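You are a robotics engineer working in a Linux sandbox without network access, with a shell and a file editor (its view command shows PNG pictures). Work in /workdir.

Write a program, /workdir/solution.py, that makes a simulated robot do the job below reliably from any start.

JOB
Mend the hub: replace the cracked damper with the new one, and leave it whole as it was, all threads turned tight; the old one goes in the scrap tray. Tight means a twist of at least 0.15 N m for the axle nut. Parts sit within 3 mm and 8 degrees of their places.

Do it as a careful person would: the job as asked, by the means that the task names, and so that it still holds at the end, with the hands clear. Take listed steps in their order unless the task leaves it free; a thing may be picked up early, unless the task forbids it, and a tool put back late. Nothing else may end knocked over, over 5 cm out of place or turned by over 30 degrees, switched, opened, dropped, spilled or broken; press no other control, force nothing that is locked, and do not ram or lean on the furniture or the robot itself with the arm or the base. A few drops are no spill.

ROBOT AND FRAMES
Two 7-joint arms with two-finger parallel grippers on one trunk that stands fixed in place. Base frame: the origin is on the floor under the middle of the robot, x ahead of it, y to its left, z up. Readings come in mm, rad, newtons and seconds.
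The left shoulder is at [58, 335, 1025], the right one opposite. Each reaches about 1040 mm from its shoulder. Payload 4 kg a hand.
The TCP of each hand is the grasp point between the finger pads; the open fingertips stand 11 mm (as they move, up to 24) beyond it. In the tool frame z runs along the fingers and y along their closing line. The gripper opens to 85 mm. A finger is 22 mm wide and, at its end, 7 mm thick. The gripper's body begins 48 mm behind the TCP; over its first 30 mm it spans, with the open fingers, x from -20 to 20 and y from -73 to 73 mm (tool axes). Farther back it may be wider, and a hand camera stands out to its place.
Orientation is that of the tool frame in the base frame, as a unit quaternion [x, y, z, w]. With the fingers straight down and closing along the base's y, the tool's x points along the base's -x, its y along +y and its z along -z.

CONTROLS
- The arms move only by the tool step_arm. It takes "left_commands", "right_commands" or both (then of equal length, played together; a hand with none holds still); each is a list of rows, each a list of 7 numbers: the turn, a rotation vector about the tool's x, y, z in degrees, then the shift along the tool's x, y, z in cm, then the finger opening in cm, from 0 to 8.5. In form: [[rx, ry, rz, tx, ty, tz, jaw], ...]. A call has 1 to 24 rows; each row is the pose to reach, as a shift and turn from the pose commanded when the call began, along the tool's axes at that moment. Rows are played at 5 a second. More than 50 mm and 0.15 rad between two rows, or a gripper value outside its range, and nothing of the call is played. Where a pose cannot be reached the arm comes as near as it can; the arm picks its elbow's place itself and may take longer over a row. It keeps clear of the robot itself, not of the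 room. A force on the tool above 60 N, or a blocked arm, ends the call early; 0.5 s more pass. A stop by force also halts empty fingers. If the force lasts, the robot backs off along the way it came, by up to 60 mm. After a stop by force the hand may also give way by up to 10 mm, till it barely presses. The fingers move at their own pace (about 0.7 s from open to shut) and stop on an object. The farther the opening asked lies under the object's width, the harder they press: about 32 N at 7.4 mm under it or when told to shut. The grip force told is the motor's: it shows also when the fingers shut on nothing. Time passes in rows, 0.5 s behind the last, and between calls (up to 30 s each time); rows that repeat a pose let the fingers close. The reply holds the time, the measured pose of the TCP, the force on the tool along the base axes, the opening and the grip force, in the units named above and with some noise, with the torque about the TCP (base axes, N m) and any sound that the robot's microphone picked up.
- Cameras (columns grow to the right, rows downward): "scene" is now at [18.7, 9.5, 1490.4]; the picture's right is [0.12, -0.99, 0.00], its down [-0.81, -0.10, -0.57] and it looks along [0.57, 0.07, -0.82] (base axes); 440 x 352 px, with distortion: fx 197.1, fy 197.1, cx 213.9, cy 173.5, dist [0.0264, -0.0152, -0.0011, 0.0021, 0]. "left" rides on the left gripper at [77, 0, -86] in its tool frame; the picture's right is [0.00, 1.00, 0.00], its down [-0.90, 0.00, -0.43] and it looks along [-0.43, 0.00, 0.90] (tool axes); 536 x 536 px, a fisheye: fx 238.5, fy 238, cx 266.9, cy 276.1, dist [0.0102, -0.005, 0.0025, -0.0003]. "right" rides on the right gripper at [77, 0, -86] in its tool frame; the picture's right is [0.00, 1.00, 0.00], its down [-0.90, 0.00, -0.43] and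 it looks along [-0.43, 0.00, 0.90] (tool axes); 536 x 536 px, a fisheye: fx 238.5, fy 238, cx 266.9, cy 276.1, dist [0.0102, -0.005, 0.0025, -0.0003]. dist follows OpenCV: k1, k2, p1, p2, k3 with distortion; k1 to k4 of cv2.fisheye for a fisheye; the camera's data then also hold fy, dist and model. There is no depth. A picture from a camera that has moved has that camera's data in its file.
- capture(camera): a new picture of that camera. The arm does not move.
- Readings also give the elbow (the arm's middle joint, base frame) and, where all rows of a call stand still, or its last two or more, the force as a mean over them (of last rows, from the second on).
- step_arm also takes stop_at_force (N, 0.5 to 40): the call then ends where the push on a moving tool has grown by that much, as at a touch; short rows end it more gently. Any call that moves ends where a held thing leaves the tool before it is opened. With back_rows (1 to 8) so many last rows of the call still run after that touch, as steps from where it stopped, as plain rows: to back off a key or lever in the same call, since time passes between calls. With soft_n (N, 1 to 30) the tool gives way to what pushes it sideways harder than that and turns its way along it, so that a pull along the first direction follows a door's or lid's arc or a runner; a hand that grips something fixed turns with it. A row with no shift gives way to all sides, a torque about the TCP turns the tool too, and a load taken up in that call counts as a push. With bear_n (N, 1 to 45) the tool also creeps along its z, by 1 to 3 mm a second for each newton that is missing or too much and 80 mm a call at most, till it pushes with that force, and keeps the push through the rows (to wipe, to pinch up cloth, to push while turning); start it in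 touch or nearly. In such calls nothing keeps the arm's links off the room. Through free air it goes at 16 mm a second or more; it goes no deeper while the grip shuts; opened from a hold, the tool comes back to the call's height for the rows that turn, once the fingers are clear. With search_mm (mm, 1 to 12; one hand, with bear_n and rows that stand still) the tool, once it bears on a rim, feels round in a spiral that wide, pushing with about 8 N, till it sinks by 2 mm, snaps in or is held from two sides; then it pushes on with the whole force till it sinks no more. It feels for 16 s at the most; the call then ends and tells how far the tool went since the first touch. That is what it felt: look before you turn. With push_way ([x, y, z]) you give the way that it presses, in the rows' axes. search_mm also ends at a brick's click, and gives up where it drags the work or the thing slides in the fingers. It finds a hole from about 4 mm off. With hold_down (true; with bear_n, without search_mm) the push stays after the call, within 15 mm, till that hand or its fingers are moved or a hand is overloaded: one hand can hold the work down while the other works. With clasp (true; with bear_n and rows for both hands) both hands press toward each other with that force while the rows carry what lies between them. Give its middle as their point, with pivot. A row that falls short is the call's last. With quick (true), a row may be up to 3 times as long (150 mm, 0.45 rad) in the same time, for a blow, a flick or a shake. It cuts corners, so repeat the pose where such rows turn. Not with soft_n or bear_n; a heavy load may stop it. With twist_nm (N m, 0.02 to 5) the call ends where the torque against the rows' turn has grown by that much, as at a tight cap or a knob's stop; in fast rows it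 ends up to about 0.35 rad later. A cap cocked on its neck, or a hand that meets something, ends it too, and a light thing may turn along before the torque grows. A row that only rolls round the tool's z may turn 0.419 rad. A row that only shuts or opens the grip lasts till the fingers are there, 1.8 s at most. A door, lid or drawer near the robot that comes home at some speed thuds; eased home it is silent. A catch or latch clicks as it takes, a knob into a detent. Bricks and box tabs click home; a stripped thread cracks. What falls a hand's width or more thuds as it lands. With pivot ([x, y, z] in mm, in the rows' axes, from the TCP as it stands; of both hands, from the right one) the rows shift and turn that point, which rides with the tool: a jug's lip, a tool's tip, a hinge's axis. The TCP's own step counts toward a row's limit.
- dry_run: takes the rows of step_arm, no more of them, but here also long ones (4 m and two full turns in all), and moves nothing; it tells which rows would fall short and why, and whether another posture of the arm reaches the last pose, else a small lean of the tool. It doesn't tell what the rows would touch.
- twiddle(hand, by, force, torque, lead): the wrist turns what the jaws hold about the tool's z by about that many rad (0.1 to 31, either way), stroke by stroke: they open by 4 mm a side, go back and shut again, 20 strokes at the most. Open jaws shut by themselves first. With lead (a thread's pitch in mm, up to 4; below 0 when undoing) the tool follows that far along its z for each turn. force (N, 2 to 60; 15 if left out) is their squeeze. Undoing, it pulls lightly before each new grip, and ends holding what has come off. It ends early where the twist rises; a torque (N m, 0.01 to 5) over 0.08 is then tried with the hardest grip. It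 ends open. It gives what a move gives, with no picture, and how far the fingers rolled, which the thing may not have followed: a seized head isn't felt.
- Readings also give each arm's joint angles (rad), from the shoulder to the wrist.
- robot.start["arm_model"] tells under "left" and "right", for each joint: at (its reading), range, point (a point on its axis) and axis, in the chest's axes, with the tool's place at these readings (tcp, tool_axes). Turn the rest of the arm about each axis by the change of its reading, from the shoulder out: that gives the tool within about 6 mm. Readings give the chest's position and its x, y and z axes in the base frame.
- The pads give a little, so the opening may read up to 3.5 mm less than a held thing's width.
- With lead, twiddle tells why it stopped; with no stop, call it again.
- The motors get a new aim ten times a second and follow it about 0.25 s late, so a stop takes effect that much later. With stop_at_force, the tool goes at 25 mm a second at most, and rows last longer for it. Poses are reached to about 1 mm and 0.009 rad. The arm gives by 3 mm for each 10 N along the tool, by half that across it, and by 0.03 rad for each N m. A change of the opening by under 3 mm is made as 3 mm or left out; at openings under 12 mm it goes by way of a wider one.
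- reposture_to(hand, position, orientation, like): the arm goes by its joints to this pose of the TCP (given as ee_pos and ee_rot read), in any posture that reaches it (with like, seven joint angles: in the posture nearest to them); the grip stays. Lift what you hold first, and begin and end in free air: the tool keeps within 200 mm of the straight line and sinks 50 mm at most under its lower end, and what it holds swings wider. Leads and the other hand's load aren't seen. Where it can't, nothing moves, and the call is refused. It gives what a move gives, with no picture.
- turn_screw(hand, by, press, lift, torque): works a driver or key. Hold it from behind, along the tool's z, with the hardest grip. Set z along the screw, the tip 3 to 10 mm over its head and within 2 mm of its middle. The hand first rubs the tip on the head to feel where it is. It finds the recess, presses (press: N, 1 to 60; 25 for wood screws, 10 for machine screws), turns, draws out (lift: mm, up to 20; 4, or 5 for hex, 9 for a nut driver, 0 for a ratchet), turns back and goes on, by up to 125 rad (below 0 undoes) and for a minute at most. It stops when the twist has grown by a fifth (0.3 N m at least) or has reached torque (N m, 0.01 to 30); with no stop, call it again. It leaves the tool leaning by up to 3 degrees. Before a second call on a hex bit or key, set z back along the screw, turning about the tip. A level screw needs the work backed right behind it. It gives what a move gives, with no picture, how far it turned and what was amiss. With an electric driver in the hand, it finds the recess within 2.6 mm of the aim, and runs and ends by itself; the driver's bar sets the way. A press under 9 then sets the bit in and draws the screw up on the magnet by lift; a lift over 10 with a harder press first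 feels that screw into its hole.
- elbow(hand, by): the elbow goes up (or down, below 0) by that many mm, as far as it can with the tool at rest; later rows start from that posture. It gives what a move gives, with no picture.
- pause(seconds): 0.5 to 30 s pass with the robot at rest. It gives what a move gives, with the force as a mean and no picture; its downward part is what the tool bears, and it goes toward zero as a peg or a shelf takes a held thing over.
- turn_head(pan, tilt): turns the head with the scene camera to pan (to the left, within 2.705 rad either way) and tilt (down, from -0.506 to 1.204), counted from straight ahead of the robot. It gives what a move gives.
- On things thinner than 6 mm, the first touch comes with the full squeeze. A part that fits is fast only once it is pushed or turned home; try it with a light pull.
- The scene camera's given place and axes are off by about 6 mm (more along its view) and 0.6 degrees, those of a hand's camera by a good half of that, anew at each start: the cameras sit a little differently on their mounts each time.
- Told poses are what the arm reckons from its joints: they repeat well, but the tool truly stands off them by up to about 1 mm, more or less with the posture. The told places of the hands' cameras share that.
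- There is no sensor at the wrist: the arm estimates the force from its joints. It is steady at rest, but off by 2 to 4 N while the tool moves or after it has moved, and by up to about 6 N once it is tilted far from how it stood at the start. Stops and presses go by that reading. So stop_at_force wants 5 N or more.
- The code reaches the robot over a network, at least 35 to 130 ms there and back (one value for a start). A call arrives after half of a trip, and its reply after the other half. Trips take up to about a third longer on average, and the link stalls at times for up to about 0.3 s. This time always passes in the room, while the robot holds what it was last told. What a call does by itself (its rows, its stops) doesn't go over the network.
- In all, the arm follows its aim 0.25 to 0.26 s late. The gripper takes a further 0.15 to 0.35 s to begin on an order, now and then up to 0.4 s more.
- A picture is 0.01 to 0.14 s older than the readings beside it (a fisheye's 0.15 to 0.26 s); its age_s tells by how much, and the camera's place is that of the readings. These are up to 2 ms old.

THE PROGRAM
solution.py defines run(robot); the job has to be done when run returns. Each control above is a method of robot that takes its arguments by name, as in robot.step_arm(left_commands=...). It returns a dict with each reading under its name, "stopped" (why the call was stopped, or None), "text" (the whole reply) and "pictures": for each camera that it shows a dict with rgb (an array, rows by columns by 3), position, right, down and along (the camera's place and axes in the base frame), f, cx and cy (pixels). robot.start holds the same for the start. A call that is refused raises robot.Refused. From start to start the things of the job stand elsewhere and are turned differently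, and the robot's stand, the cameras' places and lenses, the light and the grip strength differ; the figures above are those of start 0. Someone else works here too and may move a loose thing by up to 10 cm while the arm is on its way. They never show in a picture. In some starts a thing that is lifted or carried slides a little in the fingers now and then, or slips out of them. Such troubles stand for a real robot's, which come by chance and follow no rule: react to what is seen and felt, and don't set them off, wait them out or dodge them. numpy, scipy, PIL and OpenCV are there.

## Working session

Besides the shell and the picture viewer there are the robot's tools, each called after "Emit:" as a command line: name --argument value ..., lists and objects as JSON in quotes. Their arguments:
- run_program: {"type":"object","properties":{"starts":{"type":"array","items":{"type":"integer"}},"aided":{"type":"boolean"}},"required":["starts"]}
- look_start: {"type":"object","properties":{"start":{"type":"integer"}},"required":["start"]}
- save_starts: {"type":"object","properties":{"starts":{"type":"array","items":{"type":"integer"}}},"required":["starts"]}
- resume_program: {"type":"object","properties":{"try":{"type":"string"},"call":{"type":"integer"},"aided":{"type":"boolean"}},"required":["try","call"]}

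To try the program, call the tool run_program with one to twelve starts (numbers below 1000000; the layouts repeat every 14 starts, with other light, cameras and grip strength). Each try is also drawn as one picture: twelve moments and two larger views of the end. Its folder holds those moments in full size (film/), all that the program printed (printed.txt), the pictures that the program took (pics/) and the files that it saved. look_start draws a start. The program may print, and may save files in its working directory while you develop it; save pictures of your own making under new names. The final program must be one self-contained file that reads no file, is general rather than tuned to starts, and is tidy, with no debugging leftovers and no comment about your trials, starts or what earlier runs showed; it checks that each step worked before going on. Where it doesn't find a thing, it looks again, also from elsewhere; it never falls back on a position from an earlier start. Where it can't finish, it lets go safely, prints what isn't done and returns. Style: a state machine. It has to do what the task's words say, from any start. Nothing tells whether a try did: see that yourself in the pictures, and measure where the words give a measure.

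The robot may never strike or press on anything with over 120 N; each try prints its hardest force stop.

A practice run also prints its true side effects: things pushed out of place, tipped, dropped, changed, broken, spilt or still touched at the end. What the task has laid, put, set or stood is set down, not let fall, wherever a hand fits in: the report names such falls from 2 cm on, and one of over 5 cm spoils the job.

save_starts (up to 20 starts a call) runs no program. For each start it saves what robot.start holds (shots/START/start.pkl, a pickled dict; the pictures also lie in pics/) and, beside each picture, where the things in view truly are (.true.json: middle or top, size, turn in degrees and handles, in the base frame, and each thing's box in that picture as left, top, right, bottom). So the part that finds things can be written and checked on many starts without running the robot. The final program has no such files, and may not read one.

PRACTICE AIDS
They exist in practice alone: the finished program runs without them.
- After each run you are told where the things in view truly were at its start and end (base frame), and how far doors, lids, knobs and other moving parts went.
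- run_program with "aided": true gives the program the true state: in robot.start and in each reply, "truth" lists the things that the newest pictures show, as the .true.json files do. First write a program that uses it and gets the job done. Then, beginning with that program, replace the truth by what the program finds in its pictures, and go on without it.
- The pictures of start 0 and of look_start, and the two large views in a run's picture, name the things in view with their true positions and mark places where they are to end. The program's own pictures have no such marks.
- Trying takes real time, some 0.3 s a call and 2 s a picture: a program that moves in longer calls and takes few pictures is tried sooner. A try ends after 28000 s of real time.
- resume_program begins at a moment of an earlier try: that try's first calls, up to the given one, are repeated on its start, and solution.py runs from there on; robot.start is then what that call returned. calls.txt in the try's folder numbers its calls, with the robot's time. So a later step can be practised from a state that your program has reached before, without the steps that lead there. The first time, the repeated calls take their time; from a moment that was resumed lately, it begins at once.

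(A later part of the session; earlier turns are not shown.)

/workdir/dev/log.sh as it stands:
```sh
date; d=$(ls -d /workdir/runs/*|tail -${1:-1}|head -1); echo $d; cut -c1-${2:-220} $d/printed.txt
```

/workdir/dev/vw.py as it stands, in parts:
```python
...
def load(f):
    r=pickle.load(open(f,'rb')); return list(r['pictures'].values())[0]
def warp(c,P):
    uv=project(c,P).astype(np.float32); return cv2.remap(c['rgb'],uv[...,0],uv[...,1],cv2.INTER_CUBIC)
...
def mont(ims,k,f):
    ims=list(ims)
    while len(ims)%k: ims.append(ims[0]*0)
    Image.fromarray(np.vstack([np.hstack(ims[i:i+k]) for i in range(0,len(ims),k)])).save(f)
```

```bash
sh /workdir/dev/log.sh | grep -v "the force on the tool changed" | head -20
```

```text
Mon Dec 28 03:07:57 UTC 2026
/workdir/runs/011_start0
grip shield t 391.2 p [472.0, 44.0, 764.8] e [-0.1 -0.1 -0.1] psi 44.9 [-1.  2.] F [-1.5, -2.4, 0.6] T [0.37, -0.23, 0.09] w 39.1 g 32.4 j3,7 -0.365 1.414
go off [1 0 0] t 398.0 p [627.7, -12.2, 892.5] e [-0.3 -0.2  0. ] psi 44.9 [-4.  0.] F [-2.7, 0.2, 1.2] T [0.19, -0.02, 0.09] w 39.1 g 31.7 j3,7 -0.414 1.67
go off [ 0.  -1.5  0. ] t 401.4 p [627.2, -12.8, 891.3] e [ 0.2  0.7 -1.2] psi 45.0 [-2.  6.] F [-1.0, 0.7, -1.2] T [0.31, -0.19, 0.12] w 39.1 g 31.9 j3,7 -0.412 1.667
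go off [-2  0  0] t 405.1 p [626.1, -11.9, 892.8] e [1.1 0.1 0.3] psi 45.0 [2. 1.] F [1.9, -2.1, 0.9] T [0.22, -0.22, 0.07] w 39.1 g 32.1 j3,7 -0.414 1.663
go off [0 3 0] t 408.6 p [626.9, -11.1, 893.7] e [-0.1 -2.1  1.2] psi 44.9 [ 2. -4.] F [0.7, -5.6, 1.6] T [0.27, -0.38, 0.05] w 39.1 g 31.9 j3,7 -0.415 1.669
STOP rim t 412.0 p [629.4, -14.0, 899.1] e [0.4 0.  9.1] psi 44.9 [-1.  2.] F [-0.8, -1.3, 0.7] T [0.23, -0.26, 0.03] w 39.1 g 31.6 j3,7 -0.412 1.674
search t 418.4 p [627.2, -12.5, 855.7] e [ -1.8   1.5 -43.4] psi 45.0 [1. 3.] F [-0.7, -1.4, -0.1] T [0.2, -0.11, 0.04] w 39.1 g 31.5 j3,7 -0.405 1.653
      ['the left tool went since the first touch: [-2.3, 1.8, -43.5]', 'stopped in row 2 (left hand): it sank and bears again, or is held from two sides; the commanded pose is now the measured one']
    * dust shield [627.0, -13.0, 836.0] -55.0 0 [830.0, 841.0] [40.0, 40.0, 10.0]
STOP home t 419.6 p [627.1, -12.5, 855.7] e [ 0.1 -0.5  5.7] psi 45.0 [1. 3.] F [-0.8, -1.3, 0.0] T [0.18, -0.11, 0.03] w 39.1 g 32.0 j3,7 -0.405 1.653
    * dust shield [627.0, -13.0, 836.0] -55.0 0 [831.0, 841.0] [40.0, 40.0, 10.0]
grip spacer t 428.6 p [429.3, 2.9, 767.7] e [ 0.3  0.7 -0.2] psi 44.9 [0. 0.] F [-0.5, -1.9, 0.5] T [0.24, -0.17, -0.04] w 22.9 g 31.9 j3,7 -0.379 1.283
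go off [1 0 0] t 435.5 p [627.9, -11.6, 895.2] e [-0.1  0.4 -0.3] psi 44.9 [-1.  2.] F [-0.4, -1.6, 0.6] T [0.38, -0.18, 0.12] w 22.9 g 31.7 j3,7 -0.429 1.667
STOP off [ 0.  -1.5  0. ] t 439.1 p [627.5, -13.3, 901.3] e [0.5 0.2 5.8] psi 44.9 [-1.  2.] F [-1.4, -0.7, 0.1] T [0.39, -0.25, 0.07] w 22.9 g 32.2 j3,7 -0.428 1.667
go off [-2  0  0] t 442.8 p [626.8, -11.4, 899.5] e [1.8 0.6 4. ] psi 45.0 [ 7. -1.] F [3.5, -1.3, 2.8] T [0.32, -0.18, 0.06] w 22.9 g 31.6 j3,7 -0.428 1.66
go off [0 3 0] t 446.5 p [627.3, -10.6, 896.5] e [ 0.3 -1.6  1. ] psi 44.9 [ 1. -2.] F [1.4, -4.2, 2.1] T [0.16, -0.09, 0.12] w 22.9 g 31.7 j3,7 -0.429 1.667
STOP home t 450.9 p [627.6, -11.6, 868.3] e [0.6 0.4 6.3] psi 44.9 [-1.  2.] F [-1.3, -0.7, 1.0] T [0.33, -0.24, 0.08] w 22.9 g 31.9 j3,7 -0.422 1.656
    * axle spacer [627.0, -13.0, 850.0] -45.0 0 [840.0, 859.0] [23.0, 23.0, 19.0]
```

Emit:
save_starts --starts '[14,15,16,17,18,19,20,21,22,23,24,25,26,27,28,29,30,31,32,33]'

```text
shots/14: start.pkl, pics/000_scene.true.json, pics/000_right.true.json, pics/000_left.true.json
shots/15: start.pkl, pics/000_scene.true.json, pics/000_right.true.json, pics/000_left.true.json
shots/16: start.pkl, pics/000_scene.true.json, pics/000_right.true.json, pics/000_left.true.json
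shots/17: start.pkl, pics/000_scene.true.json, pics/000_right.true.json, pics/000_left.true.json
shots/18: start.pkl, pics/000_scene.true.json, pics/000_right.true.json, pics/000_left.true.json
shots/19: start.pkl, pics/000_scene.true.json, pics/000_right.true.json, pics/000_left.true.json
shots/20: start.pkl, pics/000_scene.true.json, pics/000_right.true.json, pics/000_left.true.json
shots/21: start.pkl, pics/000_scene.true.json, pics/000_right.true.json, pics/000_left.true.json
shots/22: start.pkl, pics/000_scene.true.json, pics/000_right.true.json, pics/000_left.true.json
shots/23: start.pkl, pics/000_scene.true.json, pics/000_right.true.json, pics/000_left.true.json
shots/24: start.pkl, pics/000_scene.true.json, pics/000_right.true.json, pics/000_left.true.json
shots/25: start.pkl, pics/000_scene.true.json, pics/000_right.true.json, pics/000_left.true.json
shots/26: start.pkl, pics/000_scene.true.json, pics/000_right.true.json, pics/000_left.true.json
shots/27: start.pkl, pics/000_scene.true.json, pics/000_right.true.json, pics/000_left.true.json
shots/28: start.pkl, pics/000_scene.true.json, pics/000_right.true.json, pics/000_left.true.json
shots/29: start.pkl, pics/000_scene.true.json, pics/000_right.true.json, pics/000_left.true.json
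shots/30: start.pkl, pics/000_scene.true.json, pics/000_right.true.json, pics/000_left.true.json
shots/31: start.pkl, pics/000_scene.true.json, pics/000_right.true.json, pics/000_left.true.json
shots/32: start.pkl, pics/000_scene.true.json, pics/000_right.true.json, pics/000_left.true.json
shots/33: start.pkl, pics/000_scene.true.json, pics/000_right.true.json, pics/000_left.true.json
```

```bash
cd /workdir; cat > dev/col.py <<'E'
import sys,json; sys.path.insert(0,'dev')
from vw import *
def tr(s):
    th={}
    for c in ['scene','left','right']:
        for t in json.load(open(f'shots/{s}/pics/000_{c}.true.json'))['things']:
            if 'centre' in t: th[t['name']]=t
    return th
if __name__=='__main__':
  for s in range(34):
    th=tr(s); d=pickle.load(open(f'shots/{s}/start.pkl','rb'))
    H=np.array(th['sprocket carrier']['centre']); y=np.radians(th['sprocket carrier']['yaw']+90)
    u=np.array([np.cos(y),np.sin(y),0]);v=np.array([-u[1],u[0],0])
    c=d['pictures']['left' if s%14==11 else 'right']
    def col(P):
        x=np.median(warp(c,np.array(P)[None]).reshape(-1,3).astype(float),0)+4; return '%3d %5.2f %5.2f'%(x.mean(),np.log(x[0]/x[1]),np.log(x[1]/x[2]))
    a=np.linspace(0,6.28,30)[:,None]; ring=np.cos(a)*u+np.sin(a)*v
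    Z=lambda P,z:np.array([P[0],P[1],z])
    print(s,H[:2],th['damper']['centre'][:2] if 'damper' in th else None,'gold',col(Z(H,812)+43*ring),'| mat',col(Z(H,740)-150*u+130*ring[:,:]*0+np.linspace(-160,180,30)[:,None]*v),'| top',col(Z(H,740)-270*v-100*u+40*ring),'| tray',col(Z(th['scrap tray']['centre'],744)+20*ring) if 'scrap tray' in th else '')
E
python3 dev/col.py
```

```text
0 [627. -12.] [526.0, 91.0] gold 100  0.13  0.40 | mat 127 -0.03 -0.01 | top 164  0.04  0.11 | tray 126  0.25  0.94
1 [663.  23.] [558.0, 145.0] gold 105  0.01  0.00 | mat 177 -0.03 -0.01 | top 225  0.04  0.10 | tray 158  0.26  1.21
2 [663.  94.] [600.0, -24.0] gold 126  0.17  0.31 | mat 164  0.06  0.09 | top 230  0.07  0.19 | tray 156  0.30  1.45
3 [663. 165.] [689.0, 7.0] gold  90  0.20  0.23 | mat 126  0.03  0.07 | top 177  0.04  0.13 | tray 125  0.25  1.23
4 [592. -48.] [500.0, -110.0] gold 104  0.09  0.33 | mat 126 -0.09 -0.05 | top 164  0.02  0.10 | tray 111  0.24  1.26
5 [627. -83.] [520.0, -24.0] gold  75  0.04  0.17 | mat 119 -0.08 -0.01 | top 158  0.03  0.13 | tray 
6 [663. -48.] [518.0, -68.0] gold 140  0.12  0.39 | mat 161 -0.06 -0.01 | top 205  0.04  0.14 | tray 135  0.26  1.51
7 [698. -83.] [576.0, -25.0] gold 130  0.21  0.42 | mat 154  0.02  0.10 | top 198  0.09  0.18 | tray 168  0.22  0.81
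8 [592. -48.] [680.0, -176.0] gold  90  0.10  0.43 | mat 117 -0.01  0.17 | top 157  0.04  0.18 | tray 115  0.28  1.53
9 [627. -12.] [571.0, -177.0] gold 132  0.14  0.40 | mat 150  0.00  0.25 | top 204  0.07  0.16 | tray 152  0.28  1.13
10 [627. -12.] [636.0, -190.0] gold 146  0.12  0.38 | mat 177 -0.06  0.00 | top 230  0.04  0.13 | tray 147  0.26  1.34
11 [452. 585.] [468.0, 411.0] gold 174  0.14  0.38 | mat 137 -0.04 -0.01 | top 177  0.07  0.14 | tray 133  0.27  0.89
12 [592.  94.] [504.0, -54.0] gold 119  0.10  0.33 | mat 147  0.02 -0.01 | top 216  0.02  0.07 | tray 130  0.23  1.18
13 [556. -12.] [487.0, -214.0] gold 136  0.06  0.31 | mat 179 -0.09 -0.06 | top 236 -0.02  0.08 | tray 149  0.19  1.17
14 [627. -12.] [526.0, 91.0] gold  90  0.14  0.34 | mat 130 -0.05  0.01 | top 164  0.06  0.14 | tray 117  0.27  1.13
15 [663.  23.] [558.0, 145.0] gold  85  0.01  0.15 | mat 135 -0.01  0.05 | top 176  0.05  0.14 | tray 129  0.27  1.05
16 [663.  94.] [600.0, -24.0] gold  67  0.31  0.14 | mat 132  0.07  0.03 | top 182  0.06  0.15 | tray 128  0.28  1.23
17 [663. 165.] [689.0, 7.0] gold  95  0.12  0.24 | mat 140 -0.03  0.14 | top 193  0.05  0.13 | tray 139  0.26  1.19
18 [592. -47.] [500.0, -110.0] gold 100  0.09  0.33 | mat 135 -0.09 -0.07 | top 180  0.01  0.08 | tray 110  0.22  1.14
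19 [627. -83.] [520.0, -24.0] gold 133  0.07  0.32 | mat 146 -0.11 -0.09 | top 191 -0.01  0.05 | tray 
20 [663. -48.] [518.0, -68.0] gold 137  0.23  0.44 | mat 159 -0.01  0.05 | top 210  0.08  0.18 | tray 136  0.30  1.63
21 [698. -83.] [576.0, -25.0] gold  85 -0.01  0.25 | mat 144 -0.08 -0.01 | top 191 -0.01  0.08 | tray 155  0.20  0.85
22 [592. -48.] [680.0, -176.0] gold 108  0.11  0.39 | mat 133 -0.05 -0.01 | top 166  0.04  0.12 | tray 122  0.27  1.24
23 [627. -12.] [571.0, -177.0] gold 111  0.07  0.35 | mat 132  0.00  0.15 | top 190 -0.00  0.09 | tray 131  0.21  1.29
24 [627. -12.] [636.0, -190.0] gold  80 -0.03  0.28 | mat 135 -0.06 -0.00 | top 183  0.03  0.15 | tray 106  0.27  1.31
25 [452. 585.] [468.0, 412.0] gold 171  0.08  0.35 | mat 139 -0.07 -0.03 | top 178  0.02  0.12 | tray 134  0.22  0.86
26 [592.  94.] [504.0, -54.0] gold 100  0.04  0.37 | mat 114 -0.04  0.07 | top 160 -0.01  0.10 | tray 106  0.23  1.16
27 [556. -12.] [487.0, -214.0] gold 113  0.10  0.37 | mat 131 -0.05 -0.01 | top 170  0.03  0.12 | tray 122  0.26  1.39
28 [627. -12.] [526.0, 91.0] gold 116  0.08  0.35 | mat 140 -0.06 -0.05 | top 172  0.03  0.07 | tray 135  0.24  1.04
29 [663.  23.] [558.0, 145.0] gold 109  0.22  0.43 | mat 141  0.00 -0.01 | top 179  0.08  0.12 | tray 138  0.28  0.88
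30 [663.  94.] [600.0, -24.0] gold 112  0.17  0.23 | mat 150  0.07  0.01 | top 214  0.02  0.13 | tray 141  0.25  1.33
31 [663. 165.] [689.0, 7.0] gold  60  0.12  0.22 | mat 136  0.01  0.11 | top 187  0.08  0.13 | tray 136  0.28  1.00
32 [592. -48.] [500.0, -110.0] gold 108  0.18  0.44 | mat 128 -0.02  0.02 | top 166  0.08  0.15 | tray 123  0.31  1.37
33 [627. -83.] [520.0, -24.0] gold  86  0.04  0.21 | mat 129 -0.11 -0.04 | top 173 -0.00  0.11 | tray 133  0.22  1.07
```

```bash
cd /workdir; cat > dev/v0.py <<'E'
import numpy as np, cv2
from scipy.spatial.transform import Rotation
from scipy.optimize import least_squares
BENCH=740.; PLATE=72.; HOLE_RING=54.; HOLE_R=6.5; TEETH_R=71.
UP=np.array([0,0,1.])
def heading(a):
    a=np.radians(a); return np.stack([np.cos(a),np.sin(a),np.zeros_like(a)],-1)
def grid(xs,ys,zs=(0.,)):
    return np.stack(np.meshgrid(xs,ys,zs,indexing='ij'),-1).reshape(-1,3).astype(float)
class View:
    def __init__(s,pic,mount=np.zeros(6)):
        s.pic=pic; s.told=np.column_stack([pic['right'],pic['down'],pic['along']]); s.remount(mount)
        s.rgb=pic['rgb'].astype(np.float32)
        soft=cv2.GaussianBlur(s.rgb,(0,0),0.7)
        s.gx=cv2.Sobel(soft,-1,1,0,scale=1/8); s.gy=cv2.Sobel(soft,-1,0,1,scale=1/8)
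    def remount(s,m):
        s.origin=s.pic['position']+s.told@m[:3]; s.axes=s.told@Rotation.from_rotvec(m[3:]).as_matrix()
    def project(s,P):
        c=s.pic; d=c['dist']; x,y,z=np.moveaxis((P-s.origin)@s.axes,-1,0)
        if c['model']=='fisheye':
            r=np.hypot(x,y)+1e-9; t=np.arctan2(r,z); q=t*t
            k=t*(1+q*(d[0]+q*(d[1]+q*(d[2]+q*d[3]))))/r; x,y=k*x,k*y
        else:
            z=np.maximum(z,1); x,y=x/z,y/z; q=np.minimum(x*x+y*y,2.5); k=1+q*(d[0]+q*(d[1]+q*d[4]))
            x,y=x*k+2*d[2]*x*y+d[3]*(q+2*x*x),y*k+d[2]*(q+2*y*y)+2*d[3]*x*y
        return np.stack([c['cx']+c['f']*x,c['cy']+c['fy']*y],-1)
    def sample(s,img,P):
        uv=s.project(P).astype(np.float32); return cv2.remap(img,uv,None,cv2.INTER_LINEAR)
def tints(rgb):
    l=np.log(rgb+8); return l[...,0]-l[...,1], l[...,1]-l[...,2]
def hub_candidates(views):
    step=5; xs=np.arange(150,950,step); ys=np.arange(-900,900,step)
    g=np.arange(-20,21)*step; r=np.hypot(*np.meshgrid(g,g))
    ring=lambda a,b:(((r>=a)&(r<b))/((r>=a)&(r<b)).sum()).astype(np.float32)
    total=0
    for v in views:
        P=grid(xs,ys,[BENCH+PLATE]).reshape(len(xs),len(ys),3)
        red,yel=tints(v.sample(v.rgb,P))
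        gold=(np.clip((yel-.15)/.15,0,1)*np.clip((.8-yel)/.2,0,1)*(red<.35)).astype(np.float32)
        red,yel=tints(v.sample(v.rgb,P+25*UP))
        cap=np.clip((red-yel-.15)/.25,0,1).astype(np.float32)
        disc=cv2.filter2D(gold,-1,ring(35,68)-ring(80,100))
        total=total+np.maximum(disc,0)*(.3+np.minimum(cv2.filter2D(cap,-1,ring(0,25))*4,1))
    total=cv2.GaussianBlur(total,(0,0),1); out=[]
    for _ in range(3):
        i,j=np.unravel_index(total.argmax(),total.shape); out.append((xs[i],ys[j],total[i,j]))
        cv2.circle(total,(int(j),int(i)),16,0,-1)
    return out
E
cat > dev/t1.py <<'E'
import sys,time; sys.path.insert(0,'dev')
from v0 import *; from col import tr,pickle
for s in range(34):
    d=pickle.load(open(f'shots/{s}/start.pkl','rb')); H=np.array(tr(s)['sprocket carrier']['centre'])
    t=time.time();c=hub_candidates([View(p) for p in d['pictures'].values()]); c1=hub_candidates([View(d['pictures']['scene'])])
    print(s,c[0][:2]-H[:2],np.round([x[2] for x in c],2),'scene',c1[0][:2]-H[:2],np.round([x[2] for x in c1],2),round(time.time()-t,2))
E
python3 dev/t1.py
```

```text
0 [8. 7.] [2.18 0.38 0.25] scene [13.  7.] [1.03 0.28 0.11] 0.12
1 [ 7. -3.] [1.06 0.42 0.12] scene [12. -8.] [0.88 0.11 0.05] 0.08
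2 [2. 1.] [2.66 0.35 0.23] scene [-3.  6.] [1.11 0.13 0.1 ] 0.07
3 [2. 5.] [2.48 0.35 0.2 ] scene [ 2. 10.] [1.11 0.11 0.07] 0.07
4 [-2. -2.] [2.28 0.47 0.16] scene [23.  3.] [1.06 0.27 0.11] 0.07
5 [-2.  8.] [1.86 0.55 0.23] scene [-2.  8.] [1.02 0.15 0.11] 0.07
6 [ 2. -2.] [2.09 0.38 0.23] scene [12. -2.] [1.03 0.12 0.1 ] 0.07
7 [ 2. -7.] [2.36 0.25 0.21] scene [ 2. -7.] [1.14 0.1  0.09] 0.07
8 [8. 3.] [2.63 0.48 0.2 ] scene [23.  3.] [1.04 0.14 0.1 ] 0.07
9 [-2.  2.] [2.83 0.46 0.3 ] scene [-7.  2.] [1.05 0.21 0.11] 0.07
10 [ 3. -3.] [2.02 0.6  0.3 ] scene [ 8. -3.] [1.05 0.3  0.11] 0.06
11 [-2.  0.] [3.02 0.27 0.24] scene [-7.  0.] [1.01 0.11 0.1 ] 0.07
12 [3. 1.] [2.64 0.33 0.18] scene [8. 1.] [1.07 0.13 0.1 ] 0.07
13 [-1. -3.] [2.41 0.3  0.16] scene [ 4. -3.] [0.95 0.23 0.08] 0.07
14 [-2. -3.] [2.17 0.36 0.15] scene [ 3. -8.] [1.04 0.23 0.11] 0.06
15 [-3.  2.] [1.82 0.46 0.2 ] scene [ 2. -3.] [1.07 0.12 0.08] 0.06
16 [-3. -4.] [2.24 0.37 0.29] scene [ 2. -4.] [1.08 0.17 0.11] 0.06
17 [2. 0.] [2.56 0.41 0.16] scene [ 7. -5.] [1.11 0.12 0.06] 0.06
18 [-2.  2.] [2.1  0.39 0.21] scene [8. 2.] [0.86 0.26 0.1 ] 0.07
19 [ 3. -2.] [1.79 0.29 0.17] scene [13. -7.] [0.86 0.12 0.08] 0.07
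20 [ 2. -2.] [2.25 0.32 0.27] scene [2. 3.] [1.06 0.12 0.08] 0.07
21 [7. 3.] [1.19 0.28 0.15] scene [7. 3.] [0.95 0.09 0.07] 0.06
22 [ 3. -2.] [2.43 0.62 0.27] scene [3. 3.] [1.01 0.3  0.1 ] 0.06
23 [-2.  2.] [2.07 0.25 0.16] scene [28. 12.] [0.8  0.08 0.06] 0.06
24 [ 8. -3.] [1.24 0.48 0.25] scene [13.  2.] [1.01 0.34 0.11] 0.07
25 [-2. -5.] [3.02 0.25 0.23] scene [ -2. -10.] [1.05 0.11 0.1 ] 0.06
26 [-2.  1.] [2.88 0.23 0.17] scene [ 8. 11.] [1.08 0.13 0.09] 0.07
27 [ 4. -3.] [2.7  0.33 0.19] scene [14.  2.] [1.09 0.27 0.11] 0.07
28 [3. 2.] [2.57 0.43 0.19] scene [8. 7.] [0.81 0.18 0.06] 0.07
29 [-3.  7.] [2.1  0.4  0.12] scene [-8. 17.] [1.03 0.11 0.08] 0.06
30 [-3.  1.] [2.52 0.5  0.27] scene [-3. -4.] [1.02 0.21 0.11] 0.07
31 [-3.  0.] [1.75 0.32 0.19] scene [7. 5.] [0.89 0.08 0.07] 0.07
32 [-2.  3.] [3.02 0.39 0.18] scene [-2. -2.] [1.07 0.18 0.14] 0.07
33 [-7. -2.] [2.12 0.21 0.13] scene [-7. -2.] [0.92 0.14 0.09] 0.07
```

```bash
cd /workdir; cat >> dev/v0.py <<'E'
def edge_score(v,pts,tan,shifts,cap=14.):
    uv=v.project(pts); t=v.project(pts+.2*tan)-uv; t/=np.linalg.norm(t,axis=1,keepdims=True)+1e-9
    uv=v.project(shifts[:,None]+pts).astype(np.float32)
    g=cv2.remap(v.gx,uv,None,cv2.INTER_LINEAR)*t[:,1,None].astype(np.float32)-cv2.remap(v.gy,uv,None,cv2.INTER_LINEAR)*t[:,0,None].astype(np.float32)
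    g=np.sqrt((g*g).mean(-1))
    return (g/(g+cap)).mean(1)
def circle(c,r,n=32):
    a=np.arange(n)*360/n; return c+r*heading(a),heading(a+90)
def best(score,span,steps=(1.,.25)):
    at=np.zeros(3); span=np.array(span,float)
    for st in steps:
        S=at+grid(*[np.arange(-np.ceil(s/st),np.ceil(s/st)+.5)*st for s in span]); sc=score(S); at=S[sc.argmax()]; span=np.minimum(span,st)
    return at,sc.max()
E
cat > dev/t2.py <<'E'
import sys,time; sys.path.insert(0,'dev')
from v0 import *; import vw
R='runs/004_start0/'
vs=[View(vw.load(R+n+'.pkl')) for n in ['h0','h1','h2','h3','a0','l1','l2']]
H=np.array([627,-12,812.]); ang=22.5+45*np.arange(8)
p=np.r_[np.zeros(6),54,812,0]
for it in range(3):
    obs=[]
    for v in vs:
        v.remount(p[:6])
        for a in ang:
            c=np.r_[H[:2],p[7]]+p[6]*heading(a+p[8]); d,s=best(lambda S:edge_score(v,*circle(c,6.5),S),(5,5,0) if it==0 else (2,2,0),(1,.25,.1)); obs.append((v,a,v.project(c+d),s))
    def res(p):
        for v in vs: v.remount(p[:6])
        return np.concatenate([v.project(np.r_[H[:2],p[7]]+p[6]*heading(a+p[8]))-uv for v,a,uv,s in obs]+[p[:3]/30,p[3:6]*10])
    r=least_squares(res,p,loss='soft_l1',f_scale=.3); p=r.x; print(np.round(p,4),np.median(np.abs(r.fun)),np.round(np.percentile([o[3] for o in obs],[0,10,50]),2))
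res(p); np.save('dev/mount0.npy',p[:6])
def prof(v,c,rs,zs):
    out=[]
    for z in zs:
        out.append([edge_score(v,*circle(np.r_[c[:2],z],r,64),np.zeros((1,3)))[0] for r in rs])
    return np.array(out)
for r in np.arange(5.5,7.6,.25): print(r,np.round(np.mean([edge_score(v,*circle(np.r_[H[:2],p[7]]+p[6]*heading(a+p[8]),r),np.zeros((1,3)))[0] for v in vs[:3] for a in ang]),3),end='; ')
# side elevations through the axis with a mm grid
def elev(v,c,z0,half,n=560):
    d=np.r_[c[:2],0]-v.origin; d[2]=0; d/=np.linalg.norm(d); r=np.cross(d,UP)
    g=np.linspace(-half,half,n);X,Y=np.meshgrid(g,-g)
    im=np.clip(cv2.remap(v.rgb,v.project(np.r_[c[:2],z0]+X[...,None]*r+Y[...,None]*UP).astype(np.float32),None,cv2.INTER_CUBIC)*1.6,0,255).astype(np.uint8).copy()
    for k in range(-100,101,10):
        q=int((k+half)/2/half*n); cv2.line(im,(q,0),(q,12),(0,255,0)); cv2.putText(im,str(k),(q,22),0,.35,(0,255,0))
        q=int((half-k)/2/half*n); cv2.line(im,(0,q),(n,q),(0,255,0)) if k%20==0 else cv2.line(im,(0,q),(12,q),(0,255,0)); cv2.putText(im,str(int(z0+k)),(0,q-2),0,.35,(0,255,0))
    return im
m=p[:6]
def top(v,c,half,n=560):
    g=np.linspace(half,-half,n);Y,X=np.meshgrid(g,g)
    im=np.clip(cv2.remap(v.rgb,v.project(np.stack([c[0]+X,c[1]+Y,c[2]+0*X],-1)).astype(np.float32),None,cv2.INTER_CUBIC)*1.5,0,255).astype(np.uint8).copy()
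    for k in range(-100,101,10):
        q=int((k+half)/2/half*n); cv2.line(im,(q,n//2-4),(q,n//2+4),(0,255,0)); cv2.line(im,(n//2-4,q),(n//2+4,q),(0,255,0))
    return im
L=lambda r,n,m=m:View(vw.load(f'runs/{r}_start0/{n}.pkl'),m)
z6=np.zeros(6)
vw.mont([elev(L('004','h4'),H,850,40),top(L('010','o0',z6),[627,-12,802],75),top(L('010','o3',z6),[627,-12,791],75),top(L('010','o2',z6),[594,-12,802],30),top(L('010','n0',z6),[526,91,764],30),top(L('011','fspacer'),[429,2,759],30),top(L('011','fnut'),[387,-41,753],30),top(L('011','fshield'),[472,44,750],35),top(L('010','intray',z6),[513,-84,766],80)],3,'dev/o.png')
E
python3 dev/t2.py
```

```text
[ 3.864000e+00  2.474600e+00 -3.918000e+00 -2.000000e-04 -3.600000e-03
 -2.400000e-03  5.429070e+01  8.125202e+02  4.310000e-02] 0.2394072590015952 [0.41 0.45 0.57]
[ 3.713500e+00  2.525100e+00 -3.945800e+00 -0.000000e+00 -3.100000e-03
 -1.800000e-03  5.432570e+01  8.124365e+02  5.160000e-02] 0.26246277145475005 [0.41 0.46 0.56]
[ 3.735300e+00  2.499600e+00 -3.937200e+00 -1.000000e-04 -3.200000e-03
 -1.900000e-03  5.431080e+01  8.124294e+02  5.620000e-02] 0.24900403509408875 [0.41 0.46 0.56]
5.5 0.407; 5.75 0.457; 6.0 0.498; 6.25 0.528; 6.5 0.546; 6.75 0.553; 7.0 0.546; 7.25 0.527; 7.5 0.496; 
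```

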